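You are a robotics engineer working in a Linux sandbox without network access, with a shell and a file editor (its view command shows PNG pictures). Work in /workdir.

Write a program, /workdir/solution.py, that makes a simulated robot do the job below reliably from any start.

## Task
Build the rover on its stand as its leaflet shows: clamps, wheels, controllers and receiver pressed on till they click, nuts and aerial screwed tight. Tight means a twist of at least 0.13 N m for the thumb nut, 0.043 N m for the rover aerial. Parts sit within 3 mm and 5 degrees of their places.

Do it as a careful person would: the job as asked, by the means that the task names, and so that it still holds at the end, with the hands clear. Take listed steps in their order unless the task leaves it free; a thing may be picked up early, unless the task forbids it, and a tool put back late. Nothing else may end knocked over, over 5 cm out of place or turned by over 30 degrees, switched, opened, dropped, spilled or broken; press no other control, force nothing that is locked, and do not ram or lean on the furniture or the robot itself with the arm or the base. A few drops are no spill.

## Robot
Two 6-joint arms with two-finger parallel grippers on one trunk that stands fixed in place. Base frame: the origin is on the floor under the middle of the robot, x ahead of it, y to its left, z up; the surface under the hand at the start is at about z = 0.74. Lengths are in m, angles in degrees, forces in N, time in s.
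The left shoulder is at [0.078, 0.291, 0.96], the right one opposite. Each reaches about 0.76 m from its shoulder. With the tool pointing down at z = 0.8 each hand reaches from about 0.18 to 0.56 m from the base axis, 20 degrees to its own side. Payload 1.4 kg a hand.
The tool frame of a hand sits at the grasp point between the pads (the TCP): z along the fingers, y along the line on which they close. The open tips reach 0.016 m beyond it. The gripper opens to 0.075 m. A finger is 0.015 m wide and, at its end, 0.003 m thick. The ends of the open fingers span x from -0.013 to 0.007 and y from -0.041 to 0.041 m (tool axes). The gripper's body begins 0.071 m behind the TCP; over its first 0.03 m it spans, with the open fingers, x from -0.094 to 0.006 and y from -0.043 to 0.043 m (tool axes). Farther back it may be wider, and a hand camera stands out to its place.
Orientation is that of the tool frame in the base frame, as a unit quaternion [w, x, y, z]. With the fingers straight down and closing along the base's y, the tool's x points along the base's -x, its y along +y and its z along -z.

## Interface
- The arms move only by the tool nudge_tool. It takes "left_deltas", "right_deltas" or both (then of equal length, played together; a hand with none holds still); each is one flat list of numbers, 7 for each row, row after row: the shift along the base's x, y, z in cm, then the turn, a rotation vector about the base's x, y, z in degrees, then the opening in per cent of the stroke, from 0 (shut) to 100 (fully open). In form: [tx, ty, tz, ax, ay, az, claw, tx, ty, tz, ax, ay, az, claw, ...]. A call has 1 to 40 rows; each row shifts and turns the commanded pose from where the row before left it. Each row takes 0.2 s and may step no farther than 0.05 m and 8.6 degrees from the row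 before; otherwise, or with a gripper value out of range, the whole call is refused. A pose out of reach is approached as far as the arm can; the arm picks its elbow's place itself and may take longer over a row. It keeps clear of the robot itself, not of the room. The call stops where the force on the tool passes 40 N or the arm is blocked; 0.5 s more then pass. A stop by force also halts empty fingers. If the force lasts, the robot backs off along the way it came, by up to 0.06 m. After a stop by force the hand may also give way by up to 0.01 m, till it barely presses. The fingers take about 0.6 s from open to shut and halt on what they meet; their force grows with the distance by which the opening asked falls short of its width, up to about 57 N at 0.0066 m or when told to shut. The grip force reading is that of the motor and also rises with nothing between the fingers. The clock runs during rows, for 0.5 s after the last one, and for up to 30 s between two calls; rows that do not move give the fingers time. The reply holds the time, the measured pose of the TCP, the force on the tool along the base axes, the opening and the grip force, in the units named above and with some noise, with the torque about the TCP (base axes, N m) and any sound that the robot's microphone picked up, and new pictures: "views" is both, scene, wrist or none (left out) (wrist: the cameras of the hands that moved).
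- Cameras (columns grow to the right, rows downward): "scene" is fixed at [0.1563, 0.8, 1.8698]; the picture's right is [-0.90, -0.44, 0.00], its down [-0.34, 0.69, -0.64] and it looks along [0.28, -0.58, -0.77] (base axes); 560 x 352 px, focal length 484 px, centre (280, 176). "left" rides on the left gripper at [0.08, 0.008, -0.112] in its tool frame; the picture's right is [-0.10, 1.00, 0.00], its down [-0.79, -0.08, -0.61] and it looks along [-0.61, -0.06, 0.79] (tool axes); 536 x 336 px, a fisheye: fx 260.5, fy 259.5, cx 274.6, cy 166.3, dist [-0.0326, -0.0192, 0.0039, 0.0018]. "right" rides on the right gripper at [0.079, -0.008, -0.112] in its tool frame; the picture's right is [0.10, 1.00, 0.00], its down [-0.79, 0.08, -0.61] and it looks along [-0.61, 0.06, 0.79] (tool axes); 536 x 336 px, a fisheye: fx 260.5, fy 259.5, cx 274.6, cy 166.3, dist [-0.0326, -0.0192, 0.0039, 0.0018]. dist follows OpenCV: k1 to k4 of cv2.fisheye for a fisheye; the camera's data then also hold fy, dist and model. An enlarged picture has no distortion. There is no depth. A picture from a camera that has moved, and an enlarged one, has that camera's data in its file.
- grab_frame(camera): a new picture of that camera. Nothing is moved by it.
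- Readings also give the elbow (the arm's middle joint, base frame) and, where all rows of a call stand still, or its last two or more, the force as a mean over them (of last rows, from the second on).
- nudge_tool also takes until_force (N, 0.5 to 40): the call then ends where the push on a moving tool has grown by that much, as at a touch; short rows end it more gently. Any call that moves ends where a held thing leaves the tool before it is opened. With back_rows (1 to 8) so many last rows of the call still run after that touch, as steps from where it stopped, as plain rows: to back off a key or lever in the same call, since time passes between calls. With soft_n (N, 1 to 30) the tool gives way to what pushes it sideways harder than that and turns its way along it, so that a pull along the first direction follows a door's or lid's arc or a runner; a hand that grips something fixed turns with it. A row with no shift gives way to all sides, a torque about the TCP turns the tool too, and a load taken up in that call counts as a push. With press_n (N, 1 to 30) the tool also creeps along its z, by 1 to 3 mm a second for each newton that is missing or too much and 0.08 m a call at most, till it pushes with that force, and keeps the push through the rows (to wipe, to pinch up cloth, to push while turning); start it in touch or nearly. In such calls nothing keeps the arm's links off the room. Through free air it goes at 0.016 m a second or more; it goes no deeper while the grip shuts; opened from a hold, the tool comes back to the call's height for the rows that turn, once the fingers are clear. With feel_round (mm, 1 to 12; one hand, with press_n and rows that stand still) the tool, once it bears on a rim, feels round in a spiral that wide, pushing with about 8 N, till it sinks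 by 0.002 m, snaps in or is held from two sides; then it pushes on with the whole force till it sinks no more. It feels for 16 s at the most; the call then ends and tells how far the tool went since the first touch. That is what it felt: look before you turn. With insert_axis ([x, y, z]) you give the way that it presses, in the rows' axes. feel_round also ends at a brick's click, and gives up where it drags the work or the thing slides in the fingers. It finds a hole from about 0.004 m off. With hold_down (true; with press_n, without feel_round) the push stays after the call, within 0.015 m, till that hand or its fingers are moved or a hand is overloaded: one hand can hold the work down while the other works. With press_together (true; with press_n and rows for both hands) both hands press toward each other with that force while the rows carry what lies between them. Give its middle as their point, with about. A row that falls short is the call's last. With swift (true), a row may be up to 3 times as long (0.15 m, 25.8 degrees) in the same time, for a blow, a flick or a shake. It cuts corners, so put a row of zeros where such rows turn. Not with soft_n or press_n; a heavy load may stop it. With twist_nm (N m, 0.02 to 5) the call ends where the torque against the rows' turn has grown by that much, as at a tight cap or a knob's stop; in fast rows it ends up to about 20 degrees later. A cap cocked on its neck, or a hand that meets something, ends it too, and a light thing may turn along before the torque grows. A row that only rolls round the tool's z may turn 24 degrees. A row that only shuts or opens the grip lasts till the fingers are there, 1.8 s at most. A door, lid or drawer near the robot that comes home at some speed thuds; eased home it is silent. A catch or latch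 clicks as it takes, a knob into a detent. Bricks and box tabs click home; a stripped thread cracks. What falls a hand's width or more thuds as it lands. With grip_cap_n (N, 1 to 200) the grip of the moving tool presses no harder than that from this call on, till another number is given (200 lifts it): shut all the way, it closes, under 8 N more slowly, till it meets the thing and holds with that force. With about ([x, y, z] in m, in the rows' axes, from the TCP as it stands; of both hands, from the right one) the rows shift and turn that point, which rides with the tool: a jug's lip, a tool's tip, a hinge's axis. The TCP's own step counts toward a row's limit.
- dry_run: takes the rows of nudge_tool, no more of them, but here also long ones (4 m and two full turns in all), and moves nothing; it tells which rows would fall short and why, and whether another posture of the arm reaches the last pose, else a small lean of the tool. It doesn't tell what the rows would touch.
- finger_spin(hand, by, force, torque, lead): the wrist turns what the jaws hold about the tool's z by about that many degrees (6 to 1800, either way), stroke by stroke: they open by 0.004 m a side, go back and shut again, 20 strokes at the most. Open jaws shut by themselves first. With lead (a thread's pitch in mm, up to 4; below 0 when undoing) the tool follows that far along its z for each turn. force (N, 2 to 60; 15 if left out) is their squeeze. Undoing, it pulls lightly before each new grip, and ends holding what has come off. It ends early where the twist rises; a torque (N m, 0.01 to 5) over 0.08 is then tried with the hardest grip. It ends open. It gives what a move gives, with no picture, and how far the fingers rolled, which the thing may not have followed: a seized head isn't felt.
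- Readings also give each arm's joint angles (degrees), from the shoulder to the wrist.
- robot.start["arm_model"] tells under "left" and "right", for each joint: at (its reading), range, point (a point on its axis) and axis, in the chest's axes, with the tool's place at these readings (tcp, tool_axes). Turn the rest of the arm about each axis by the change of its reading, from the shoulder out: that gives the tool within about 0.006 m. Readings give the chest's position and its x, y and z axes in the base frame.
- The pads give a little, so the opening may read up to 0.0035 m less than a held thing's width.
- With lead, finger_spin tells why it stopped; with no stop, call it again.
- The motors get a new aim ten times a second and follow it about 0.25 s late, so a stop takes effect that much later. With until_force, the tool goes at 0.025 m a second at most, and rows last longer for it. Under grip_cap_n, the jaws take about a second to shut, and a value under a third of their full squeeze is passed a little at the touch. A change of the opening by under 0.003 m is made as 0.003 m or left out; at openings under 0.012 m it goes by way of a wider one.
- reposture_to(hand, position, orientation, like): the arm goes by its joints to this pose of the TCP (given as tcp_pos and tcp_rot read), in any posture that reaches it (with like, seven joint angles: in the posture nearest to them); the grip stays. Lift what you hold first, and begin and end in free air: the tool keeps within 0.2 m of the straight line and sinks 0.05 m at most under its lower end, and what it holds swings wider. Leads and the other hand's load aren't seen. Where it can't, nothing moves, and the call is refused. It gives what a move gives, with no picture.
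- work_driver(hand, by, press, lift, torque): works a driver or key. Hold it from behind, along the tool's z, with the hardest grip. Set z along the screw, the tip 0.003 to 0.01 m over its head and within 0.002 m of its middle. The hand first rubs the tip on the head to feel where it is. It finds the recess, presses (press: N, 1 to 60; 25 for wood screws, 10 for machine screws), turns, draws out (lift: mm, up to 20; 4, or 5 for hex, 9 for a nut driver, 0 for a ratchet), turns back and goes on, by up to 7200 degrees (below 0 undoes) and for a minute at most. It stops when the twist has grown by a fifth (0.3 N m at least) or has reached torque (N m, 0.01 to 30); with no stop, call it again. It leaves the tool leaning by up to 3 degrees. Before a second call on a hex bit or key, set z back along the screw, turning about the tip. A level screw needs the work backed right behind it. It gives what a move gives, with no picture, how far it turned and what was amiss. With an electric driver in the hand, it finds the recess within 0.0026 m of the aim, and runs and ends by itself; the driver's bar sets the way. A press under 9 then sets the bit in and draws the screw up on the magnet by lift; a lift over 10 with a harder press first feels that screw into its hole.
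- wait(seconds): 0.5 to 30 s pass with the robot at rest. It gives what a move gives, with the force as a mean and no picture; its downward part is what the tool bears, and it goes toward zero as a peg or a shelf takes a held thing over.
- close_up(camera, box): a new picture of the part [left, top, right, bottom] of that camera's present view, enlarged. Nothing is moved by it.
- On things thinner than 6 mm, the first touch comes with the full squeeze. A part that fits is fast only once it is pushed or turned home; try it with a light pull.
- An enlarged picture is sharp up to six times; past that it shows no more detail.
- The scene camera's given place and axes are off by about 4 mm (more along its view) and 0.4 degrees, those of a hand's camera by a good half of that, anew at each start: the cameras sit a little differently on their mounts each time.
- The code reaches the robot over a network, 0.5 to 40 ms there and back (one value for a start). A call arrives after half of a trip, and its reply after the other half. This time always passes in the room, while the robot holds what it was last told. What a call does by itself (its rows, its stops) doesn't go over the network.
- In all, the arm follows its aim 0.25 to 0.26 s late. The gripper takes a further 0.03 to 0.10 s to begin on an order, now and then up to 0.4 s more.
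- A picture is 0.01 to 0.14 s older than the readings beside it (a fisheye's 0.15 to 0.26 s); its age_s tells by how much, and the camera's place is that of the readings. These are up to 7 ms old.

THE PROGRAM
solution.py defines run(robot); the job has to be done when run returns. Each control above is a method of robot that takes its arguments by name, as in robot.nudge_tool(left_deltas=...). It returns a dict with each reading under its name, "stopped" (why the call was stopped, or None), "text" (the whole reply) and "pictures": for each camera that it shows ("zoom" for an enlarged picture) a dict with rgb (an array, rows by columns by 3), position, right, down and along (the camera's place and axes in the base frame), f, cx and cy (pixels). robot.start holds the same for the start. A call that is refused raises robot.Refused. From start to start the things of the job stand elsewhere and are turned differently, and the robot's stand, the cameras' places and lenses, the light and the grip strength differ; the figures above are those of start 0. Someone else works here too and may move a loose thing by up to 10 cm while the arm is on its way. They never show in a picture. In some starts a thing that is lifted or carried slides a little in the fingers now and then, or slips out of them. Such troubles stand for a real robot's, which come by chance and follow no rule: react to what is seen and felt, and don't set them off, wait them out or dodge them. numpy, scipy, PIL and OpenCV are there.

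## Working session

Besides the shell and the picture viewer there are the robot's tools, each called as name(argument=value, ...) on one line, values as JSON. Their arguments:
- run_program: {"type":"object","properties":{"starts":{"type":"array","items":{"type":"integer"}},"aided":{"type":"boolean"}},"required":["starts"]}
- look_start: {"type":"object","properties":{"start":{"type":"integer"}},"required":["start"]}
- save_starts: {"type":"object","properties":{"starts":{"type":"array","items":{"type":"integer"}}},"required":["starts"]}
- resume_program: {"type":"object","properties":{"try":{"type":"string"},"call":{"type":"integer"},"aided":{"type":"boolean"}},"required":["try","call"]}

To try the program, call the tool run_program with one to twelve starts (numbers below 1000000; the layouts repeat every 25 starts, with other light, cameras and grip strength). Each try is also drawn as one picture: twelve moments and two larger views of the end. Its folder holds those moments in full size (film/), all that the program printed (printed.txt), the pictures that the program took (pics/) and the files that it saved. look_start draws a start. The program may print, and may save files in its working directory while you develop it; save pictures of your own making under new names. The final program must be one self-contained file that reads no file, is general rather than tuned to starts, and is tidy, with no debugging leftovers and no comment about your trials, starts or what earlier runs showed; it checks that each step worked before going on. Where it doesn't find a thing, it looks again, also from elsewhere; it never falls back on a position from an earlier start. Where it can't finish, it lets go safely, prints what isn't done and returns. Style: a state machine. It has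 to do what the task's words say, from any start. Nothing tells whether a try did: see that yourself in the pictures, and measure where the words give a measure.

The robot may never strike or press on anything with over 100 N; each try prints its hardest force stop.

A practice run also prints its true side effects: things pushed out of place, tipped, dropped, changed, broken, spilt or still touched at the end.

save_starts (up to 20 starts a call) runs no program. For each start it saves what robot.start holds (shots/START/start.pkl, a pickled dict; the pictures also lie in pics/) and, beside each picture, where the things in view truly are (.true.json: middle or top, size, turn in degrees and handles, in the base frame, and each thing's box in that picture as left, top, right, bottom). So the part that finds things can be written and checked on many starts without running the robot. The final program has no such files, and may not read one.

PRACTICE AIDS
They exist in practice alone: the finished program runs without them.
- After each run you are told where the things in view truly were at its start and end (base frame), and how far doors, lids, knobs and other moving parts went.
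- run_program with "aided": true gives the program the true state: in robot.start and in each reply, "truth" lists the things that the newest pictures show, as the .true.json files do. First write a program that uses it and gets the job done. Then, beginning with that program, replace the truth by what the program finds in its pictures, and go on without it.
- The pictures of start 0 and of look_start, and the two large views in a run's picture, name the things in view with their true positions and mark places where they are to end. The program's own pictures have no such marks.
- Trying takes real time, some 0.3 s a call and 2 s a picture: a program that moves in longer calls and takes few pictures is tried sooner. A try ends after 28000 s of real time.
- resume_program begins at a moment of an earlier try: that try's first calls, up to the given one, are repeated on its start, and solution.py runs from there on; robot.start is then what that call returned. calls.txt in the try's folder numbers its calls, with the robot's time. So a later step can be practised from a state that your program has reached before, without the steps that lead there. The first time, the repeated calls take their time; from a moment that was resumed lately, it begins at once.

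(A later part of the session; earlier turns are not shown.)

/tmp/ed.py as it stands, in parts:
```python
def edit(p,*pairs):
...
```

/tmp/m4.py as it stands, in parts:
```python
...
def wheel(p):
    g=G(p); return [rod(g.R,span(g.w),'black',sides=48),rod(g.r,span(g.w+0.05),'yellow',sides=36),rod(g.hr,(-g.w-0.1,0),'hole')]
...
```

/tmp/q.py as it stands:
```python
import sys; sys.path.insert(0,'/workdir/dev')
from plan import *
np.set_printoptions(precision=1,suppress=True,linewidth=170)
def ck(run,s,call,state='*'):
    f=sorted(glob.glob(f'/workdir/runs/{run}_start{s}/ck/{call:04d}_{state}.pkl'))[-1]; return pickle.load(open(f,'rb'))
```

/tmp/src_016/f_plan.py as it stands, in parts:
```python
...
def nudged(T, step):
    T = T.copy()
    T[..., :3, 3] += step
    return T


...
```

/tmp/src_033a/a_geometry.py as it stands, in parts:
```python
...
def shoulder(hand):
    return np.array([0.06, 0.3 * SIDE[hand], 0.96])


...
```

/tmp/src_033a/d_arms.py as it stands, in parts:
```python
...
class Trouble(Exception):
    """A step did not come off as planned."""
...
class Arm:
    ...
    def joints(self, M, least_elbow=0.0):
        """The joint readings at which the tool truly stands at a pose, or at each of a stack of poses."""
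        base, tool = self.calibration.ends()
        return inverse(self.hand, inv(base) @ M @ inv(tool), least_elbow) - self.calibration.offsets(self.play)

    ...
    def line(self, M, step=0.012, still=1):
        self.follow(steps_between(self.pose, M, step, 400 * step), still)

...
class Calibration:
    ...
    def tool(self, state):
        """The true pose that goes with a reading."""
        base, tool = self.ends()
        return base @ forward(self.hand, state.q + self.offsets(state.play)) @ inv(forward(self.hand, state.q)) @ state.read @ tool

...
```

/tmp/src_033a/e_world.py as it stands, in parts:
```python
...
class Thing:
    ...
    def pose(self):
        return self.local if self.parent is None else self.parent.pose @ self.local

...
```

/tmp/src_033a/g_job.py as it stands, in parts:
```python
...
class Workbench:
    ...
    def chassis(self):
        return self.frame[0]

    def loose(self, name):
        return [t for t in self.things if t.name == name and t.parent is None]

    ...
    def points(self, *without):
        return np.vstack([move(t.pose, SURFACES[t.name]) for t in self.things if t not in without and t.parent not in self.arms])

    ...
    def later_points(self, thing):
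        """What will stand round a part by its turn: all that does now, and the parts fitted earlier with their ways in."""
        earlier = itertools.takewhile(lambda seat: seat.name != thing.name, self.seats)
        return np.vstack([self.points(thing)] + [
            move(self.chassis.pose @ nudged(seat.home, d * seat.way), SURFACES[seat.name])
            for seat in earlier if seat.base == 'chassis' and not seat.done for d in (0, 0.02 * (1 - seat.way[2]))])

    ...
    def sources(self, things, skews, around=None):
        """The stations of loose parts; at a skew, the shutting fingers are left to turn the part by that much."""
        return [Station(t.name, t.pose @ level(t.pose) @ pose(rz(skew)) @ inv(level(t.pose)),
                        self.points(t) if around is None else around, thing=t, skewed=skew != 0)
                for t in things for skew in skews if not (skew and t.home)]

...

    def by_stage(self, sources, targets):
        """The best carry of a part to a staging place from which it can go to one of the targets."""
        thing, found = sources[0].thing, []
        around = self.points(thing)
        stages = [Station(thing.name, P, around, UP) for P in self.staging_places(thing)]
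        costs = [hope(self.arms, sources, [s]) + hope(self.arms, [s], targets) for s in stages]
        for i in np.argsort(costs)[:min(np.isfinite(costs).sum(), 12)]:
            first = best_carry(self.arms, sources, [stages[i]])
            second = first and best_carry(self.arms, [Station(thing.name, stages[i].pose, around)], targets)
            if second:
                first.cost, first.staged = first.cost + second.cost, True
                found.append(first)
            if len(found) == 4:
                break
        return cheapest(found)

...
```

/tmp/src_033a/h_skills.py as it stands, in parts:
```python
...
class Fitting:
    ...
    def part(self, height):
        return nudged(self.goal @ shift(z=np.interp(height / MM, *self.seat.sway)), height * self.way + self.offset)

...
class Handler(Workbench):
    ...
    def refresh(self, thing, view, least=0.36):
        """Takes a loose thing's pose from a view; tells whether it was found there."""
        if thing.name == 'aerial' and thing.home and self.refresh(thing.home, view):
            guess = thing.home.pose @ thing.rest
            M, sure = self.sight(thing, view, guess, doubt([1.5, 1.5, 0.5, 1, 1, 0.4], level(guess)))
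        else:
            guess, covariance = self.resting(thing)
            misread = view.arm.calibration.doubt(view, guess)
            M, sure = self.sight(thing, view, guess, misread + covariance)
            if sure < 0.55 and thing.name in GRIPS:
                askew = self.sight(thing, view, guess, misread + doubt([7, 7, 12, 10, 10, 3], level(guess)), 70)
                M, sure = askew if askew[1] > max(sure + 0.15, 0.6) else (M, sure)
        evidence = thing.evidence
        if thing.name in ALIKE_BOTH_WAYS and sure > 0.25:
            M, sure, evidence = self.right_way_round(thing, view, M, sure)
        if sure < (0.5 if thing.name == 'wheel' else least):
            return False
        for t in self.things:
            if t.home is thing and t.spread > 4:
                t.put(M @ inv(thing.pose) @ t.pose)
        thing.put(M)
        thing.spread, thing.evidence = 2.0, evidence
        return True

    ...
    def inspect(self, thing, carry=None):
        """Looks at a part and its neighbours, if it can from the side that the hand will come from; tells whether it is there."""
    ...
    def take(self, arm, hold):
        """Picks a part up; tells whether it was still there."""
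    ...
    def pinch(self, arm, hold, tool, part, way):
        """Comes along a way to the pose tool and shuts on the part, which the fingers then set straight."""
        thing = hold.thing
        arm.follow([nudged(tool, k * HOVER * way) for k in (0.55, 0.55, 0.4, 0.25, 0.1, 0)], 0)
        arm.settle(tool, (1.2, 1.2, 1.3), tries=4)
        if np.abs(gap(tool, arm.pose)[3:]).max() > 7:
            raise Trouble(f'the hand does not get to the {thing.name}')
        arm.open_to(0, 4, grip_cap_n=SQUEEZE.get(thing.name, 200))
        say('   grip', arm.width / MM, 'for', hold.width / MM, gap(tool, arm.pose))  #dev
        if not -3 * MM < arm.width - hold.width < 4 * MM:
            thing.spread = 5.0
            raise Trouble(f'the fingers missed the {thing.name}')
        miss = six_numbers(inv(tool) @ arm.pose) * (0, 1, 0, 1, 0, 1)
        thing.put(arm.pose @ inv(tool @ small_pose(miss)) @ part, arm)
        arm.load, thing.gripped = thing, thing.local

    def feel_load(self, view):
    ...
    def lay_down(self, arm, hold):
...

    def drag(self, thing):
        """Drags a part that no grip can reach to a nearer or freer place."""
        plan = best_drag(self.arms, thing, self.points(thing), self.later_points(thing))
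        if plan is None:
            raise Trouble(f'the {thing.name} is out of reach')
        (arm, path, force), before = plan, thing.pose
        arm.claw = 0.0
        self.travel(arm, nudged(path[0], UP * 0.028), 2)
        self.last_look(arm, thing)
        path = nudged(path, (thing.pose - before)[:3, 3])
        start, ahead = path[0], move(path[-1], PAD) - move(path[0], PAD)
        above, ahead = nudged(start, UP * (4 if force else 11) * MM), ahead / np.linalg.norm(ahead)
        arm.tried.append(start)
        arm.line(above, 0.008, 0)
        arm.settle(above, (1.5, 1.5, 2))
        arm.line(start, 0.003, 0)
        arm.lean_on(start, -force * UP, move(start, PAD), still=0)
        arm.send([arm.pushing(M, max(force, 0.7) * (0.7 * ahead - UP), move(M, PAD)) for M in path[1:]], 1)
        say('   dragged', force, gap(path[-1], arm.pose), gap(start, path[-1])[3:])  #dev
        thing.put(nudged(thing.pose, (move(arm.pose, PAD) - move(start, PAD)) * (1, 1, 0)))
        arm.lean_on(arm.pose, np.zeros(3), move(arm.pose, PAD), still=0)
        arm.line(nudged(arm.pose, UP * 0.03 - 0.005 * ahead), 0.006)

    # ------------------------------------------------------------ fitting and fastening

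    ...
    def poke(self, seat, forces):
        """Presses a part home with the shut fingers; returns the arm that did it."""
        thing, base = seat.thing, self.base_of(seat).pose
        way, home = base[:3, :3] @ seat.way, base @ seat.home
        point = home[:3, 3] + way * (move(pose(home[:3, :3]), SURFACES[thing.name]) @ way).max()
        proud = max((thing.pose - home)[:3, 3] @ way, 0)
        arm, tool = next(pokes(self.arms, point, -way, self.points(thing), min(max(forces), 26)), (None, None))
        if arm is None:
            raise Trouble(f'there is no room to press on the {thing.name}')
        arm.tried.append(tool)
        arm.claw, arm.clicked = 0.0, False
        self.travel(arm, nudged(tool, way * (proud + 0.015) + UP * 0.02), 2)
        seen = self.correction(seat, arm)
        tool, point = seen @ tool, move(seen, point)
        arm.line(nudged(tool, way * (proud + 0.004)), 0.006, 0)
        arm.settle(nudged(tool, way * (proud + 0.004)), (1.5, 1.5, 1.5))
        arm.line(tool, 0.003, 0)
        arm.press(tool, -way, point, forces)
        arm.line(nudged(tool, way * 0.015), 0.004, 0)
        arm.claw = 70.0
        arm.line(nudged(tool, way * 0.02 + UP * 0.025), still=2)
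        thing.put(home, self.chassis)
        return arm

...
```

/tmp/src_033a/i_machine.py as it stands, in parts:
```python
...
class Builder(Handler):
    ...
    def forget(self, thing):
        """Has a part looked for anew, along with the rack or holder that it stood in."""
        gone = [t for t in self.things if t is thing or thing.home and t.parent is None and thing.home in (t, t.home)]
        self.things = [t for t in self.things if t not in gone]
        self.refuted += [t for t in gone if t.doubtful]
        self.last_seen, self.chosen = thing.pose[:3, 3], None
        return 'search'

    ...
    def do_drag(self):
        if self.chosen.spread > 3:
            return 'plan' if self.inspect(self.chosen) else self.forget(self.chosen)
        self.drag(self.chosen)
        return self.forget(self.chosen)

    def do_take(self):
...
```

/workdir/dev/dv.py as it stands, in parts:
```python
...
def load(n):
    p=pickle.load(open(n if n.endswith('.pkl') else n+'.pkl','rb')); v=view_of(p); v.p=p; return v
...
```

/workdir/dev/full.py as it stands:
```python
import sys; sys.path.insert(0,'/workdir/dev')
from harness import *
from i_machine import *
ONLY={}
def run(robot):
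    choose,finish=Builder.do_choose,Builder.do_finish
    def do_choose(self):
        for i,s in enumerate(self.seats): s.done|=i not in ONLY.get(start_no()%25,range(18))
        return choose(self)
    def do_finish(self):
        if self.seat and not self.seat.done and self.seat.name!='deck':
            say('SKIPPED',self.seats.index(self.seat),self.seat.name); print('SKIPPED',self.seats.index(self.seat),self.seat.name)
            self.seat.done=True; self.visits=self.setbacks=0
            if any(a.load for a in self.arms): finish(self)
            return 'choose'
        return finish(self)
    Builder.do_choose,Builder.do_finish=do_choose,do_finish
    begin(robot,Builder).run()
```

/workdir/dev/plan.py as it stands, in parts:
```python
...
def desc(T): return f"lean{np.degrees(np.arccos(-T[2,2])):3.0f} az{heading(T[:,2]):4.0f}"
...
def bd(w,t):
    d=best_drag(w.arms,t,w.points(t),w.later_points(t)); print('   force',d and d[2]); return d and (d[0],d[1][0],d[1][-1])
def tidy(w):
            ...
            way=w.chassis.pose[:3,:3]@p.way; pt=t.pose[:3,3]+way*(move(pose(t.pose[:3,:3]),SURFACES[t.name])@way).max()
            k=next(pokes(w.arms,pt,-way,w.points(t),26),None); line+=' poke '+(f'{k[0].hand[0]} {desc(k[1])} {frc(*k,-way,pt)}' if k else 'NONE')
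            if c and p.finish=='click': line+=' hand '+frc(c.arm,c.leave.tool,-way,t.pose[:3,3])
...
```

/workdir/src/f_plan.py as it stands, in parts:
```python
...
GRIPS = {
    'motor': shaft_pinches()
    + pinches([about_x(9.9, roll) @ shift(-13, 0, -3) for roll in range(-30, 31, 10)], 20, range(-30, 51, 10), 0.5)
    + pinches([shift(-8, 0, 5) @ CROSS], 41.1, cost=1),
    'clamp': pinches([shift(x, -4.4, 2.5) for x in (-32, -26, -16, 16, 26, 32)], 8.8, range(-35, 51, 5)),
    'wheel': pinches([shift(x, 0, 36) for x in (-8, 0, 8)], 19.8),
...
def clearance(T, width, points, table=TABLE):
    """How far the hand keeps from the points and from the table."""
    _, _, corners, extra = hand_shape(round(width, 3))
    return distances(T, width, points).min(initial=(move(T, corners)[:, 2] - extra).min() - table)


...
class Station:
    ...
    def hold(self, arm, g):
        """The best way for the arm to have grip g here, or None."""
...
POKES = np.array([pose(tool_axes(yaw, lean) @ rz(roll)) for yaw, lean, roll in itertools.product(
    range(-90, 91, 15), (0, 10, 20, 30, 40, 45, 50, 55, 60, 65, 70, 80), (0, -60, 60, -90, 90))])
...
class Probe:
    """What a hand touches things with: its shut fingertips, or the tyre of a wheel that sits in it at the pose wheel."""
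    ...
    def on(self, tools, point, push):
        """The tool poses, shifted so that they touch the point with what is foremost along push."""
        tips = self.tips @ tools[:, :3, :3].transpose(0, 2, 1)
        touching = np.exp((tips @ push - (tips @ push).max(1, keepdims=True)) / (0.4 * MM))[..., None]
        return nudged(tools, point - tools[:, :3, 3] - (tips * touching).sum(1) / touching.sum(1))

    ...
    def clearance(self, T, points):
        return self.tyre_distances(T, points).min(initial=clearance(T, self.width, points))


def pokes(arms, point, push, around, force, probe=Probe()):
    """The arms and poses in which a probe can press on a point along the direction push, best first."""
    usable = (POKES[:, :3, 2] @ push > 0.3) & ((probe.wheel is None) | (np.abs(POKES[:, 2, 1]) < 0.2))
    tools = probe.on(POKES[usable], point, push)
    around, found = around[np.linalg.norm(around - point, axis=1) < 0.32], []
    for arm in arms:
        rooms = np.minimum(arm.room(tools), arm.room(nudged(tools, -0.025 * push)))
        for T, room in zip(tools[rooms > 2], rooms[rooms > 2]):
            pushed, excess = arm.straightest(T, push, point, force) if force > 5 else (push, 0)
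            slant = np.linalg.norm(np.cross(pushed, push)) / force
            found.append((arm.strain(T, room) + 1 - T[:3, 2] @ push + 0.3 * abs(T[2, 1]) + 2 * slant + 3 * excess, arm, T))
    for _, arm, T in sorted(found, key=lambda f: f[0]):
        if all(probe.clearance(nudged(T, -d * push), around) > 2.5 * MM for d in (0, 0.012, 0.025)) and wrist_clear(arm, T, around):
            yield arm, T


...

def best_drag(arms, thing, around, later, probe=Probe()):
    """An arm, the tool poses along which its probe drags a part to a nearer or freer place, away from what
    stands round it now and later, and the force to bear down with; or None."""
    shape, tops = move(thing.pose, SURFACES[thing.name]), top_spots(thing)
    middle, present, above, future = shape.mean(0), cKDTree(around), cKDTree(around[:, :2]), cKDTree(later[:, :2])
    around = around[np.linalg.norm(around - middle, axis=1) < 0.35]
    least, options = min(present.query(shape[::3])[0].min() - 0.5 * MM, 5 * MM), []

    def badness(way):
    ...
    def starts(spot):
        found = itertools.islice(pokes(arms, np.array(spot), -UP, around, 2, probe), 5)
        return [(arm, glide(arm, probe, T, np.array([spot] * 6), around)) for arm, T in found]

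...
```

```bash
cd /workdir/dev; cat > /tmp/e6.py <<'EOF'
from ed import edit
edit('f_plan.py',("""    usable = (POKES[:, :3, 2] @ push > 0.3) & ((probe.wheel is None) | (np.abs(POKES[:, 2, 1]) < 0.2))
    tools = probe.on(POKES[usable], point, push)
""","""    tools = probe.on(POKES[POKES[:, :3, 2] @ push > 0.3], point, push)
"""))
EOF
python /tmp/e6.py; cat > /tmp/t4.py <<'EOF'
exec(open('/tmp/q.py').read())
w=pickle.load(open('/tmp/w83.pkl','rb')); t=w.loose('controller')[1]
wh=w.loose('wheel')[2]; st=w.sources([wh],(0,))[0]; a=w.arms[1]
for g in range(len(GRIPS['wheel'])):
    h=st.hold(a,g)
    if h and round(np.degrees(np.arccos(-h.tool[2,2])))in(10,25,40,55):
        t0=time.time(); p=Probe(inv(h.tool)@h.part); d=best_drag([a],t,w.points(t),w.later_points(t),p)
        print(g,desc(h.tool),p.wheel[:3,3]*1000,d and (desc(d[1][0]),round(d[1][0][2,1],2),desc(d[1][-1]),(d[1][-1]-d[1][0])[:3,3]*1000,a.joints(d[1])[:,2].min().round(),round(min(p.clearance(T,w.points(t)) for T in d[1])*1000,1)),round(time.time()-t0),flush=True)
EOF
timeout 550 python /tmp/t4.py | sed 's/np.float64//g'
```

```text
17 lean 10 az  -1 [10.4  0.  23.8] ('lean 50 az  30', (-0.66), 'lean 45 az  28', array([   3.2, -119.2,    2. ]), (46.0), (2.6)) 3
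23 lean 25 az   1 [13.8  0.  21.6] ('lean 50 az  30', (-0.66), 'lean 45 az  26', array([   3.4, -118.5,    1.7]), (45.0), (2.7)) 3
29 lean 40 az   1 [16.5  0.  18.2] ('lean 50 az  30', (-0.66), 'lean 45 az  29', array([   3.5, -119.6,    1.7]), (44.0), (1.9)) 3
35 lean 55 az   1 [17.8  0.  13.7] ('lean 55 az  15', (0.71), 'lean 48 az  10', array([   3.6, -114. ,    4.1]), (38.0), (1.8)) 4
53 lean 10 az  -1 [ 2.5  0.  25.1] ('lean 50 az -15', (0.66), 'lean 43 az -19', array([   5. , -117.6,    3.5]), (35.0), (3.2)) 3
59 lean 25 az   1 [ 6.5  0.  25. ] ('lean 50 az  15', (0.66), 'lean 45 az  12', array([   3., -116.,    3.]), (38.0), (2.6)) 3
65 lean 40 az   1 [10.3  0.  23.3] ('lean 50 az  30', (-0.66), 'lean 45 az  28', array([   3.2, -119.2,    2. ]), (45.0), (2.6)) 3
71 lean 55 az   1 [13.3  0.  20.3] ('lean 50 az  30', (-0.66), 'lean 45 az  28', array([   3.5, -119. ,    1.8]), (45.0), (2.2)) 3
89 lean 10 az  -1 [-5.4  0.  26.5] ('lean 50 az -15', (0.66), 'lean 42 az -19', array([   4.9, -117.2,    4. ]), (34.0), (2.9)) 3
95 lean 25 az   1 [-0.7  0.  28.4] ('lean 40 az  30', (-0.64), 'lean 36 az  28', array([   2.2, -117. ,    1.9]), (42.0), (3.2)) 3
101 lean 40 az   1 [ 4.2  0.  28.5] ('lean 50 az  15', (0.66), 'lean 45 az  12', array([   3.1, -115.9,    3.2]), (42.0), (2.6)) 3
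107 lean 55 az   1 [ 8.7  0.  26.8] ('lean 40 az  30', (-0.64), 'lean 35 az  31', array([   4. , -117.1,    2.9]), (38.0), (3.4)) 3
```

```bash
cd /workdir/dev; cat > /tmp/e7.py <<'EOF'
from ed import edit
edit('g_job.py',
('''    def by_stage(self''','''    def drag_plan(self, arms, thing, probe):
        return best_drag(arms, probe, thing, self.points(thing), self.later_points(thing))

    def rake_for(self, thing):
        """How to take a wheel so that it stands far out of the fingers and its tyre can drag a part."""
        stations = self.sources([t for t in self.loose('wheel') if t is not thing], (0,))
        for arm in sorted(self.arms, key=lambda arm: np.linalg.norm(thing.pose[:3, 3] - shoulder(arm.hand))):
            holds = filter(None, (station.hold(arm, g) for station in stations for g in range(len(GRIPS['wheel']))))
            for hold in sorted(holds, key=lambda h: h.cost - (inv(h.tool) @ h.part)[2, 3] / (5 * MM))[:3]:
                if self.drag_plan([arm], thing, Probe(inv(hold.tool) @ hold.part)):
                    return SimpleNamespace(arm=arm, take=hold, leave=hold, staged=False)
        raise Trouble(f'the {thing.name} is out of reach')

    def by_stage(self'''))
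edit('f_plan.py',("def best_drag(arms, thing, around, later, probe=Probe()):","def best_drag(arms, probe, thing, around, later):"),
("def pokes(arms, point, push, around, force, probe=Probe()):","def pokes(arms, probe, point, push, around, force):"),
("pokes(arms, np.array(spot), -UP, around, 2, probe)","pokes(arms, probe, np.array(spot), -UP, around, 2)"))
edit('h_skills.py',
("pokes(self.arms, point,","pokes(self.arms, Probe(), point,"),
(("    def drag(self, thing):","        (arm, path, force), before"),'''    def drag(self, arms, thing, probe):
        """Drags a part that no grip can reach to a nearer or freer place; tells whether there was a way to."""
        plan = self.drag_plan(arms, thing, probe)
        if plan is None:
            return False
'''),
("""        arm.line(nudged(arm.pose, UP * 0.03 - 0.005 * ahead), 0.006)
""","""        arm.line(nudged(arm.pose, UP * 0.03 - 0.005 * ahead), 0.006)
        return True
"""),
("""        arm.load, thing.gripped = thing, thing.local
""","""        arm.load, thing.gripped, hold.tool, hold.part = thing, thing.local, arm.pose, thing.pose
"""))
edit('i_machine.py',
("""        self.drag(self.chosen)
        return self.forget(self.chosen)
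""",'''        return self.forget(self.chosen) if self.drag(self.arms, self.chosen, Probe()) else 'rake'

    def do_rake(self):
        """A part that no finger gets to is dragged with the tyre of a wheel, which is then put back."""
        self.carry = self.rake_for(self.chosen)
        arm, hold = self.carry.arm, self.carry.take
        if hold.thing.spread > 3:
            return 'rake' if self.inspect(hold.thing, self.carry) else self.forget(hold.thing)
        if not self.take(arm, hold):
            return self.forget(hold.thing)
        self.drag([arm], self.chosen, Probe(arm.load.local))
        self.lay_down(arm, hold)
        return self.forget(self.chosen)
'''))
EOF
python /tmp/e7.py; sed -i 's/d=best_drag(w.arms,t,w.points(t),w.later_points(t))/d=w.drag_plan(w.arms,t,Probe())/; s/pokes(w.arms,pt/pokes(w.arms,Probe(),pt/' plan.py; cat > /tmp/t5.py <<'EOF'
exec(open('/tmp/q.py').read())
for f in sorted(glob.glob(f'/workdir/runs/{sys.argv[1]}_start*/ck/*_drag.pkl')):
    if '_start83' in f or '_start16' in f: continue
    w=pickle.load(open(f,'rb')); t=w.chosen
    if t.spread>3: continue
    t0=time.time(); d=w.drag_plan(w.arms,t,Probe())
    print(f[14:],t.name,(t.pose-w.chassis.pose)[:2,3]*1000,d and (d[0].hand[0],desc(d[1][0]),(d[1][-1]-d[1][0])[:2,3]*1000,d[2]),round(time.time()-t0),flush=True)
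EOF
(timeout 560 python /tmp/t5.py 029 > /tmp/o29.txt &) ; timeout 550 python /tmp/t5.py 032; sleep 5; cat /tmp/o29.txt
```

```text
032_start12/ck/0062_drag.pkl receiver [58.7 98.5] ('l', 'lean 40 az -30', array([15.7, 57.5]), 0.0) 1
032_start12/ck/0077_drag.pkl clamp [224.1 251. ] ('l', 'lean 61 az  15', array([-115.2,   34. ]), 0.0) 2
032_start12/ck/0092_drag.pkl clamp [ 89.8 281.1] ('l', 'lean 20 az -15', array([  0., 120.]), 0.0) 1
032_start13/ck/1196_drag.pkl receiver [ 215.7 -148.1] ('r', 'lean 55 az  15', array([-119.2,   -2.3]), 0.0) 2
032_start13/ck/1389_drag.pkl receiver [ 230.8 -143.4] ('r', 'lean 60 az   0', array([-115.9,   -0.4]), 0.0) 3
032_start14/ck/0058_drag.pkl controller [ 62.2 -85. ] ('r', 'lean 45 az  45', array([-78.2, -44. ]), 0.0) 2
032_start17/ck/0100_drag.pkl controller [-50.6  69. ] ('r', 'lean 10 az  45', array([-90.,   0.]), 0.0) 11
032_start17/ck/0112_drag.pkl controller [  87.1 -105.6] ('r', 'lean 30 az  15', array([ -7.8, -29. ]), 0.0) 3
032_start17/ck/0127_drag.pkl deck [   9.8 -482.7] ('r', 'lean 40 az -45', array([-86.9,  23.3]), 0.0) 4
032_start18/ck/0058_drag.pkl controller [-77.4  91.7] ('l', 'lean 20 az -15', array([-60. , 103.9]), 0.0) 3
032_start19/ck/0062_drag.pkl battery [103.4 105.6] ('r', 'lean 50 az   0', array([-86.1,  23.2]), 0.0) 2
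032_start19/ck/0081_drag.pkl clamp [ 185.4 -288. ] ('r', 'lean 50 az   0', array([-63.6,  63.6]), 0.0) 2
032_start21/ck/0063_drag.pkl controller [54.3 84. ] ('l', 'lean 45 az -30', array([-23. ,  86.7]), 0.0) 3
032_start21/ck/0074_drag.pkl clamp [111.3 170.2] ('l', 'lean 45 az -15', array([-30. ,  51.7]), 0.0) 3
032_start21/ck/0090_drag.pkl clamp [ 67.8 208. ] ('l', 'lean 40 az   0', array([-90.,   0.]), 0.0) 2
032_start23/ck/0086_drag.pkl nut [ 85.  -86.1] ('r', 'lean 40 az  15', array([ -60. , -103.9]), 0.0) 2
032_start23/ck/0102_drag.pkl controller [91.5 72.3] ('l', 'lean 40 az -15', array([-26.,  15.]), 0.0) 23
029_start76/ck/0065_drag.pkl controller [-72.2 -95.6] ('r', 'lean  0 az   0', array([ 78.3, -46.2]), 0.0) 2
029_start76/ck/0080_drag.pkl deck [  36.2 -485.1] ('r', 'lean 50 az -30', array([-120.,    0.]), 0.0) 5
029_start76/ck/0094_drag.pkl clamp [148.8 240.5] ('l', 'lean 55 az -16', array([-84. , -87.9]), 0.0) 2
029_start77/ck/0074_drag.pkl controller [ 74.2 175.4] ('l', 'lean 45 az -30', array([-58. ,  15.5]), 0.0) 2
029_start77/ck/0090_drag.pkl deck [ 141.2 -451.4] ('r', 'lean 64 az -30', array([-115.9,  -31.1]), 0.0) 2
029_start78/ck/0058_drag.pkl controller [-69.8  90.5] ('l', 'lean  9 az  22', array([-42.4,  42.4]), 0.0) 4
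029_start80/ck/0061_drag.pkl controller [ 38.9 -93.7] ('r', 'lean 30 az   0', array([-77.9, -45. ]), 0.0) 2
029_start81/ck/0068_drag.pkl clamp [118.9 -51.2] ('r', 'lean 40 az  16', array([-63.6, -63.6]), 0.0) 5
029_start81/ck/0083_drag.pkl clamp [ 145.3 -125.2] ('r', 'lean 45 az   0', array([-58. , -15.5]), 0.0) 2
029_start81/ck/0409_drag.pkl clamp [  89.8 -140.9] ('r', 'lean 20 az -15', array([-58. , -15.5]), 0.0) 2
029_start82/ck/0054_drag.pkl controller [ -79.4 -106.9] ('r', 'lean  0 az   0', array([-60.,   0.]), 0.0) 2
029_start84/ck/0062_drag.pkl controller [134.1 200.3] ('l', 'lean 55 az   0', array([-116.6,    4.9]), 0.0) 2
029_start84/ck/0077_drag.pkl battery [144.6  87.9] ('l', 'lean 60 az -15', array([-30.9, 115.4]), 2.5) 12
029_start84/ck/0546_drag.pkl battery [121.5 199.9] ('l', 'lean 55 az -15', array([-30.9, 115.4]), 0.0) 4
029_start85/ck/0060_drag.pkl clamp [132.5 -77.8] ('r', 'lean 50 az  30', array([ -60.2, -103. ]), 0.0) 7
029_start85/ck/0079_drag.pkl battery [220.7 264.4] ('l', 'lean 65 az -30', array([-85.7,  80.2]), 0.0) 3
029_start86/ck/0060_drag.pkl nut [-66.3 101.1] ('r', 'lean 20 az  30', array([-30.,  52.]), 0.0) 2
```

```bash
cd /workdir; grep -nE "found receiver|see receiver|STATE (drag|search|inspect)" runs/032_start13/log.txt | awk -F'[][ ]' '$2>1150' | cut -c1-120 | head -30; python - <<'EOF'
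import glob,re,collections,numpy as np
S=collections.defaultdict(list)
for f in glob.glob('/workdir/runs/03[12]_start*/log.txt')+glob.glob('/workdir/runs/029_start*/log.txt'):
    name=None;best=0
    for l in open(f):
        m=re.search(r'STATE (\w+) \S+ (\w+)',l)
        if m:
            if name: S[name].append(best)
            name=m[2] if m[1]=='inspect' else None; best=0
        m=re.search(r'see (\w+) found \S+ sure (\S+)',l)
        if m and m[1]==name: best=max(best,float(m[2]))
for k,v in S.items(): print(k,len(v),np.sort(v)[:10])
EOF
```

```text
1066:[1151 2143s]   see receiver found 0.49 sure 0.3 surprise 34.8 moved [-0.17 -0.51 14.33 19.41  4.79 -7.41]
1067:[1151 2143s]   see receiver found 0.54 sure 0.21 surprise 15.7 moved [  1.78  16.45  16.61 -14.39   0.05  -7.43]
1069:[1151 2143s] STATE search 16 receiver
1073:[1158 2156s]    found receiver [ 782.8  -349.09  739.97] 0.29
1075:[1158 2156s] STATE drag 16 receiver
1076:[1161 2160s]   see receiver found 0.47 sure 0.27 surprise 19.0 moved [-0.19 -0.49 16.52 11.76 -1.69 -3.82]
1077:[1161 2160s]   see receiver found 0.54 sure 0.3 surprise 3.9 moved [-5.1  -3.49 10.52 11.7  -1.9  -2.78]
1079:[1164 2165s]   see receiver found 0.27 sure 0.18 surprise 15.8 moved [ 0.34  0.4  11.36 -4.17  3.18 -4.66]
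1080:[1164 2165s]   see receiver found 0.47 sure 0.18 surprise 15.3 moved [ -5.51  16.61  -2.32 -13.53   0.25  -8.2 ]
1081:[1164 2165s] STATE search 16 receiver
1086:[1182 2190s]    found receiver [ 786.01 -273.77  739.98] 0.37
1088:[1182 2190s] STATE drag 16 receiver
1089:[1185 2194s]   see receiver found 0.59 sure 0.38 surprise 8.6 moved [ -0.04   0.39   0.57 -17.    -6.57  -2.59]
1090:[1185 2194s]   see receiver found 0.47 sure 0.34 surprise 8.0 moved [  5.52  10.06  15.58 -14.68  -3.58  -3.36]
1092:[1188 2199s]   see receiver found 0.5 sure 0.28 surprise 9.1 moved [-0.14 -0.91 -0.1  -3.39 -2.16 -0.76]
1093:[1188 2199s]   see receiver found 0.4 sure 0.24 surprise 6.6 moved [ -3.49  -8.03  -4.14  10.32 -17.54  -2.67]
1095:[1188 2199s]   see receiver found 0.5 sure 0.28 surprise 4.4 moved [-0.06 -1.98  0.66 -0.49 -0.75  0.45]
1096:[1191 2204s]   see receiver found 0.51 sure 0.27 surprise 11.9 moved [-0.   -0.99 -0.34 -4.5   2.   -0.52]
1097:[1191 2204s]   see receiver found 0.43 sure 0.3 surprise 4.0 moved [ 1.71  7.18  3.57  3.16 -6.92 -3.83]
1099:[1191 2204s]   see receiver found 0.49 sure 0.26 surprise 4.9 moved [ 0.12 -1.94  0.29 -0.63  1.85  0.47]
1100:[1193 2209s]   see receiver found 0.39 sure 0.25 surprise 19.2 moved [-0.06  0.02 -0.79  6.85  5.78  1.82]
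1101:[1193 2209s]   see receiver found 0.62 sure 0.39 surprise 10.1 moved [-17.7    1.18 -11.85  16.01   0.94   0.7 ]
1103:[1196 2218s]   see receiver found 0.43 sure 0.28 surprise 15.8 moved [-0.08 -0.1  -1.    6.66 -1.13  3.6 ]
1104:[1196 2218s]   see receiver found 0.42 sure 0.28 surprise 9.2 moved [-0.93 -8.7  16.95 19.82  8.29  2.96]
1107:[1196 2218s] STATE drag 16 receiver
1108:[1200 2224s]   see receiver found 0.17 sure 0.06 surprise 1.7 moved [ 0.01  0.01  0.19 -2.39  1.19 -0.02]
1109:[1200 2224s]   see receiver found 0.36 sure 0.2 surprise 11.5 moved [ 5.82  1.05  3.86  4.2  12.92  8.24]
1111:[1212 2242s] STATE search 16 receiver
1116:[1222 2261s]    found receiver [ 806.62 -271.76  740.05] 0.28
1118:[1222 2261s] STATE drag 16 receiver
motor 107 [0.61 0.67 0.67 0.68 0.68 0.69 0.7  0.7  0.7  0.71]
clamp 79 [0.45 0.49 0.5  0.55 0.57 0.57 0.59 0.61 0.62 0.62]
wheel 110 [0.68 0.7  0.72 0.73 0.73 0.73 0.74 0.74 0.74 0.74]
battery 37 [0.25 0.57 0.61 0.64 0.68 0.69 0.71 0.71 0.73 0.74]
deck 46 [0.51 0.53 0.58 0.61 0.61 0.63 0.63 0.63 0.64 0.64]
nut 47 [0.83 0.85 0.88 0.89 0.89 0.9  0.9  0.9  0.91 0.91]
controller 55 [0.21 0.29 0.49 0.5  0.53 0.57 0.58 0.59 0.59 0.6 ]
receiver 35 [0.53 0.58 0.68 0.74 0.74 0.76 0.77 0.78 0.79 0.8 ]
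aerial 35 [0.78 0.8  0.81 0.81 0.82 0.83 0.84 0.85 0.85 0.85]
```

```bash
cd /workdir/dev; cat > /tmp/e8.py <<'EOF'
from ed import edit
edit('h_skills.py',("        if sure < (0.5 if thing.name == 'wheel' else least):","        if sure < max(least, 0.5 * (thing.name == 'wheel'), 0.44 * thing.doubtful):"))
EOF
python /tmp/e8.py; sed 's/^ONLY={}/ONLY={8:[],16:[],22:[]}/' full.py > ../solution.py; cd ..; python -c "import solution"
```

```text
(no output)
```

run_program(starts=[208,233,258,216,222])

```text
start 208: the program ran to its end; ended at 276 s after 118 calls; force stops 0; side effects: none; picture: runs/033_start208/film.png
truly, at the start (base frame, m): gear motor middle [0.518, 0.025, 0.75], turned 62.0 degrees; gear motor middle [0.523, -0.301, 0.75], turned 94.0 degrees; gear motor middle [0.67, 0.026, 0.75], turned 120.0 degrees; gear motor middle [0.575, -0.267, 0.75], turned 111.0 degrees; rover battery middle [0.687, -0.279, 0.749], turned 83.0 degrees; rover deck middle [0.452, -0.57, 0.747], turned 51.0 degrees; rover wheel middle [0.561, 0.156, 0.772], turned 115.0 degrees; rover wheel middle [0.548, -0.389, 0.772], turned 108.0 degrees; rover wheel middle [0.559, 0.208, 0.772], turned 115.0 degrees; rover wheel middle [0.549, -0.441, 0.772], turned 108.0 degrees; motor clamp middle [0.41, -0.12, 0.748], turned 1.0 degrees; thumb nut middle [0.351, 0.201, 0.746], turned -54.0 degrees; motor clamp middle [0.426, -0.299, 0.748], turned 177.0 degrees; thumb nut middle [0.42, -0.393, 0.746], turned -179.0 degrees; motor controller middle [0.485, -0.214, 0.748], turned 143.0 degrees; motor controller middle [0.735, -0.099, 0.748], turned -59.0 degrees
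truly, at the end (base frame, m): gear motor middle [0.518, 0.025, 0.75], turned 62.0 degrees; gear motor middle [0.523, -0.301, 0.75], turned 94.0 degrees; gear motor middle [0.67, 0.026, 0.75], turned 120.0 degrees; gear motor middle [0.575, -0.267, 0.75], turned 111.0 degrees; rover battery middle [0.687, -0.279, 0.749], turned 83.0 degrees; rover deck middle [0.452, -0.57, 0.747], turned 51.0 degrees; rover wheel middle [0.561, 0.156, 0.772], turned 115.0 degrees; rover wheel middle [0.548, -0.389, 0.773], turned 172.0 degrees; rover wheel middle [0.559, 0.208, 0.772], turned 115.0 degrees; rover wheel middle [0.549, -0.441, 0.772], turned 107.0 degrees; motor clamp middle [0.41, -0.12, 0.748], turned 1.0 degrees; thumb nut middle [0.351, 0.201, 0.746], turned -54.0 degrees; motor clamp middle [0.426, -0.299, 0.748], turned 177.0 degrees; thumb nut middle [0.42, -0.393, 0.746], turned -179.0 degrees; motor controller middle [0.485, -0.214, 0.748], turned 143.0 degrees; motor controller middle [0.635, -0.23, 0.748], turned -50.0 degrees
The rover is built.

start 233: the program ran to its end; ended at 281 s after 125 calls; force stops 0; side effects: none; picture: runs/033_start233/film.png
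truly, at the start (base frame, m): gear motor middle [0.518, 0.025, 0.75], turned 62.0 degrees; gear motor middle [0.523, -0.301, 0.75], turned 94.0 degrees; gear motor middle [0.67, 0.026, 0.75], turned 120.0 degrees; gear motor middle [0.575, -0.267, 0.75], turned 111.0 degrees; rover battery middle [0.687, -0.279, 0.749], turned 83.0 degrees; rover deck middle [0.452, -0.57, 0.747], turned 51.0 degrees; rover wheel middle [0.561, 0.156, 0.772], turned 115.0 degrees; rover wheel middle [0.548, -0.389, 0.772], turned 108.0 degrees; rover wheel middle [0.559, 0.208, 0.772], turned 115.0 degrees; rover wheel middle [0.549, -0.441, 0.772], turned 108.0 degrees; motor clamp middle [0.41, -0.12, 0.748], turned 1.0 degrees; thumb nut middle [0.351, 0.201, 0.746], turned -54.0 degrees; motor clamp middle [0.426, -0.299, 0.748], turned 177.0 degrees; thumb nut middle [0.42, -0.393, 0.746], turned -179.0 degrees; motor controller middle [0.485, -0.214, 0.748], turned 143.0 degrees; motor controller middle [0.735, -0.099, 0.748], turned -59.0 degrees
truly, at the end (base frame, m): gear motor middle [0.518, 0.025, 0.75], turned 62.0 degrees; gear motor middle [0.523, -0.301, 0.75], turned 94.0 degrees; gear motor middle [0.67, 0.026, 0.75], turned 120.0 degrees; gear motor middle [0.575, -0.267, 0.75], turned 111.0 degrees; rover battery middle [0.687, -0.279, 0.749], turned 83.0 degrees; rover deck middle [0.452, -0.57, 0.747], turned 51.0 degrees; rover wheel middle [0.561, 0.156, 0.772], turned 115.0 degrees; rover wheel middle [0.548, -0.388, 0.772], turned 107.0 degrees; rover wheel middle [0.559, 0.208, 0.772], turned 115.0 degrees; rover wheel middle [0.55, -0.44, 0.772], turned 108.0 degrees; motor clamp middle [0.41, -0.12, 0.748], turned 1.0 degrees; thumb nut middle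 [0.351, 0.201, 0.746], turned -54.0 degrees; motor clamp middle [0.426, -0.299, 0.748], turned 177.0 degrees; thumb nut middle [0.42, -0.393, 0.746], turned -179.0 degrees; motor controller middle [0.485, -0.214, 0.748], turned 143.0 degrees; motor controller middle [0.636, -0.229, 0.748], turned -52.0 degrees
The rover is built.

start 258: the program ran to its end; ended at 268 s after 116 calls; force stops 0; side effects: none; picture: runs/033_start258/film.png
truly, at the start (base frame, m): gear motor middle [0.518, 0.025, 0.75], turned 62.0 degrees; gear motor middle [0.523, -0.301, 0.75], turned 94.0 degrees; gear motor middle [0.67, 0.026, 0.75], turned 120.0 degrees; gear motor middle [0.575, -0.267, 0.75], turned 111.0 degrees; rover battery middle [0.687, -0.279, 0.749], turned 83.0 degrees; rover deck middle [0.452, -0.57, 0.747], turned 51.0 degrees; rover wheel middle [0.561, 0.156, 0.772], turned 115.0 degrees; rover wheel middle [0.548, -0.389, 0.772], turned 108.0 degrees; rover wheel middle [0.559, 0.208, 0.772], turned 115.0 degrees; rover wheel middle [0.549, -0.441, 0.772], turned 108.0 degrees; motor clamp middle [0.41, -0.12, 0.748], turned 1.0 degrees; thumb nut middle [0.351, 0.201, 0.746], turned -54.0 degrees; motor clamp middle [0.426, -0.299, 0.748], turned 177.0 degrees; thumb nut middle [0.42, -0.393, 0.746], turned -179.0 degrees; motor controller middle [0.485, -0.214, 0.748], turned 143.0 degrees; motor controller middle [0.735, -0.099, 0.748], turned -59.0 degrees
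truly, at the end (base frame, m): gear motor middle [0.518, 0.025, 0.75], turned 62.0 degrees; gear motor middle [0.523, -0.301, 0.75], turned 94.0 degrees; gear motor middle [0.67, 0.026, 0.75], turned 120.0 degrees; gear motor middle [0.575, -0.267, 0.75], turned 111.0 degrees; rover battery middle [0.687, -0.279, 0.749], turned 83.0 degrees; rover deck middle [0.452, -0.57, 0.747], turned 51.0 degrees; rover wheel middle [0.561, 0.156, 0.772], turned 115.0 degrees; rover wheel middle [0.548, -0.388, 0.773], turned 177.0 degrees; rover wheel middle [0.559, 0.208, 0.772], turned 115.0 degrees; rover wheel middle [0.549, -0.439, 0.772], turned 108.0 degrees; motor clamp middle [0.41, -0.12, 0.748], turned 1.0 degrees; thumb nut middle [0.351, 0.201, 0.746], turned -54.0 degrees; motor clamp middle [0.426, -0.299, 0.748], turned 177.0 degrees; thumb nut middle [0.42, -0.393, 0.746], turned -179.0 degrees; motor controller middle [0.485, -0.214, 0.748], turned 143.0 degrees; motor controller middle [0.637, -0.229, 0.748], turned -49.0 degrees
The rover is built.

start 216: the program ran to its end; ended at 281 s after 116 calls; force stops 0; side effects: none; picture: runs/033_start216/film.png
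truly, at the start (base frame, m): gear motor middle [0.488, -0.019, 0.75], turned 86.0 degrees; gear motor middle [0.395, -0.32, 0.75], turned 103.0 degrees; gear motor middle [0.594, -0.058, 0.75], turned 125.0 degrees; gear motor middle [0.493, -0.378, 0.75], turned 89.0 degrees; rover battery middle [0.601, -0.251, 0.749], turned 9.0 degrees; rover deck middle [0.567, -0.665, 0.747], turned 22.0 degrees; rover wheel middle [0.498, 0.087, 0.772], turned 121.0 degrees; rover wheel middle [0.494, -0.447, 0.772], turned 101.0 degrees; rover wheel middle [0.491, 0.139, 0.772], turned 121.0 degrees; rover wheel middle [0.491, -0.499, 0.772], turned 101.0 degrees; motor clamp middle [0.328, -0.077, 0.748], turned -8.0 degrees; thumb nut middle [0.365, 0.257, 0.746], turned 91.0 degrees; motor clamp middle [0.641, -0.342, 0.748], turned -38.0 degrees; thumb nut middle [0.394, -0.214, 0.746], turned 70.0 degrees; motor controller middle [0.458, -0.272, 0.748], turned -140.0 degrees; motor controller middle [0.534, -0.283, 0.748], turned 105.0 degrees
truly, at the end (base frame, m): gear motor middle [0.488, -0.019, 0.75], turned 86.0 degrees; gear motor middle [0.393, -0.32, 0.75], turned 59.0 degrees; gear motor middle [0.594, -0.058, 0.75], turned 125.0 degrees; gear motor middle [0.493, -0.378, 0.75], turned 89.0 degrees; rover battery middle [0.612, -0.279, 0.749], turned -5.0 degrees; rover deck middle [0.567, -0.665, 0.747], turned 22.0 degrees; rover wheel middle [0.498, 0.087, 0.772], turned 121.0 degrees; rover wheel middle [0.494, -0.447, 0.772], turned 101.0 degrees; rover wheel middle [0.491, 0.139, 0.772], turned 121.0 degrees; rover wheel middle [0.491, -0.499, 0.772], turned 101.0 degrees; motor clamp middle [0.328, -0.077, 0.748], turned -8.0 degrees; thumb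 nut middle [0.365, 0.257, 0.746], turned 91.0 degrees; motor clamp middle [0.641, -0.342, 0.748], turned -38.0 degrees; thumb nut middle [0.394, -0.214, 0.746], turned 70.0 degrees; motor controller middle [0.42, -0.318, 0.748], turned -176.0 degrees; motor controller middle [0.534, -0.283, 0.748], turned 105.0 degrees
Setback: the battery is out of reach
Setback: the battery is out of reach
The rover is built.

start 222: the program ran to its end; ended at 170 s after 86 calls; force stops 0; side effects: none; picture: runs/033_start222/film.png
truly, at the start (base frame, m): gear motor middle [0.409, -0.027, 0.75], turned 79.0 degrees; gear motor middle [0.555, -0.315, 0.75], turned 130.0 degrees; gear motor middle [0.506, 0.012, 0.75], turned 82.0 degrees; gear motor middle [0.464, -0.342, 0.75], turned 104.0 degrees; rover battery middle [0.334, -0.103, 0.749], turned -161.0 degrees; rover deck middle [0.388, -0.576, 0.747], turned -97.0 degrees; rover wheel middle [0.479, 0.098, 0.772], turned 112.0 degrees; rover wheel middle [0.469, -0.433, 0.772], turned 107.0 degrees; rover wheel middle [0.48, 0.15, 0.772], turned 112.0 degrees; rover wheel middle [0.47, -0.485, 0.772], turned 107.0 degrees; motor clamp middle [0.607, -0.002, 0.748], turned -136.0 degrees; thumb nut middle [0.378, 0.219, 0.746], turned -92.0 degrees; motor clamp middle [0.334, -0.213, 0.748], turned -54.0 degrees; thumb nut middle [0.377, -0.658, 0.746], turned 65.0 degrees; motor controller middle [0.211, -0.427, 0.748], turned -112.0 degrees; motor controller middle [0.354, -0.314, 0.748], turned 118.0 degrees
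truly, at the end (base frame, m): gear motor middle [0.409, -0.027, 0.75], turned 79.0 degrees; gear motor middle [0.555, -0.315, 0.75], turned 130.0 degrees; gear motor middle [0.506, 0.012, 0.75], turned 82.0 degrees; gear motor middle [0.464, -0.342, 0.75], turned 104.0 degrees; rover battery middle [0.334, -0.103, 0.749], turned -161.0 degrees; rover deck middle [0.388, -0.576, 0.747], turned -97.0 degrees; rover wheel middle [0.479, 0.098, 0.772], turned 112.0 degrees; rover wheel middle [0.469, -0.433, 0.772], turned 107.0 degrees; rover wheel middle [0.48, 0.15, 0.772], turned 112.0 degrees; rover wheel middle [0.47, -0.485, 0.772], turned 107.0 degrees; motor clamp middle [0.607, -0.002, 0.748], turned -136.0 degrees; thumb nut middle [0.378, 0.219, 0.746], turned -92.0 degrees; motor clamp middle [0.334, -0.213, 0.748], turned -54.0 degrees; thumb nut middle [0.377, -0.658, 0.746], turned 65.0 degrees; motor controller middle [0.211, -0.427, 0.748], turned -112.0 degrees; motor controller middle [0.354, -0.314, 0.748], turned 118.0 degrees
The rover is built.
```

```bash
cd /workdir; grep -E "found|STATE|dragged|TROUBLE" runs/033_start216/log.txt | grep -v "see " | cut -c1-150 | tail -45; grep -E "found con|STATE" runs/033_start222/log.txt | cut -c1-120; grep -E "dragged|STATE" runs/033_start2{08,33,58}/log.txt | cut -c1-170 | grep dragged; ls runs/033_start216/ck
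```

```text
[72 160s] STATE tidy None None
[72 160s] STATE drag None None
[74 163s] STATE plan None None
[74 163s] STATE tidy None None
[74 163s] STATE drag None None
[80 199s]    dragged 2.5 [-0.49 -1.16 -0.54  4.8  -2.07  4.61] [  0. -30.   0.]
[82 202s] STATE search None None
[84 205s]    found battery [ 611.87 -273.8   739.34] 0.84
[84 205s] STATE plan None None
[84 205s] STATE tidy None None
[84 205s] STATE drag None None
[86 208s] STATE plan None None
[86 208s] STATE tidy None None
[86 208s] STATE drag None None
[93 220s]    dragged 0.0 [-0.03  1.05 -0.16 -3.24 -2.5  -6.1 ] [-28.98   7.76   0.  ]
[95 223s] STATE search None None
[97 225s]    found battery [ 580.89 -267.31  738.96] 0.79
[97 225s] STATE plan None None
[97 225s] STATE tidy None None
[97 225s] STATE drag None None
[99 229s] STATE plan None None
[99 229s] STATE tidy None None
[99 229s] STATE drag None None
[105 248s]    dragged 0.0 [ 0.13 -1.79 -0.02  6.34  2.58 11.  ] [28.98 -7.76  0.  ]
[107 251s] STATE search None None
[110 255s]    found battery [ 616.71 -270.71  739.56] 0.7
[110 255s] STATE plan None None
[110 255s] STATE tidy None None
[110 255s] STATE drag None None
[113 260s] STATE plan None None
[113 260s] STATE tidy None None
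[113 260s] STATE drag None None
[113 260s] STATE rake None None
[113 260s] TROUBLE the battery is out of reach
[113 260s] STATE recover None None
[115 269s] STATE plan None None
[115 269s] STATE tidy None None
[115 269s] STATE drag None None
[115 269s] STATE rake None None
[115 269s] TROUBLE the battery is out of reach
[115 269s] STATE recover None None
[115 269s] STATE plan None None
[115 269s] STATE tidy None None
[115 269s] STATE choose None None
[115 269s] STATE finish None None
[0 0s] STATE survey None None
[12 6s]    found controller [ 206.84 -433.88  740.01] 0.49
[12 6s]    found controller [ 351.18 -320.81  740.01] 0.38
[12 6s] STATE calibrate None None
[81 157s] STATE tidy None None
[81 157s] STATE drag None None
[83 160s] STATE plan None None
[83 160s] STATE tidy None None
[83 160s] STATE choose None None
[83 160s] STATE finish None None
runs/033_start208/log.txt:[92 221s]    dragged 2.5 [-0.66 -0.44 -1.09  1.64 -5.27  0.94] [   4.31 -115.03    3.37]
runs/033_start208/log.txt:[112 261s]    dragged 0.0 [-0.06 -1.43 -0.06  4.88 -3.22  4.39] [-119.64    0.      0.27]
runs/033_start233/log.txt:[86 213s]    dragged 2.5 [-0.39 -0.66 -0.62  2.66 -2.4   1.16] [   4.37 -113.9     3.54]
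runs/033_start233/log.txt:[118 264s]    dragged 0.0 [-0.2  -1.33  0.13  4.24 -1.37  4.09] [-119.64    0.      0.27]
runs/033_start258/log.txt:[85 210s]    dragged 2.5 [-0.45 -0.6  -0.99  3.62 -4.34  0.44] [   3.11 -119.46    2.44]
runs/033_start258/log.txt:[110 253s]    dragged 0.0 [ 0.01 -1.15 -0.43  5.33 -1.16  4.66] [-119.64    0.36    0.31]
0000_survey.pkl
0012_calibrate.pkl
0059_drag.pkl
0059_tidy.pkl
0061_drag.pkl
0061_plan.pkl
0061_tidy.pkl
0069_search.pkl
0072_drag.pkl
0072_plan.pkl
0072_tidy.pkl
0074_drag.pkl
0074_plan.pkl
0074_tidy.pkl
0082_search.pkl
0084_drag.pkl
0084_plan.pkl
0084_tidy.pkl
0086_drag.pkl
0086_plan.pkl
0086_tidy.pkl
0095_search.pkl
0097_drag.pkl
0097_plan.pkl
0097_tidy.pkl
0099_drag.pkl
0099_plan.pkl
0099_tidy.pkl
0107_search.pkl
0110_drag.pkl
0110_plan.pkl
0110_tidy.pkl
0113_drag.pkl
0113_plan.pkl
0113_rake.pkl
0113_recover.pkl
0113_tidy.pkl
0115_choose.pkl
0115_drag.pkl
0115_finish.pkl
0115_plan.pkl
0115_rake.pkl
0115_recover.pkl
0115_tidy.pkl
```

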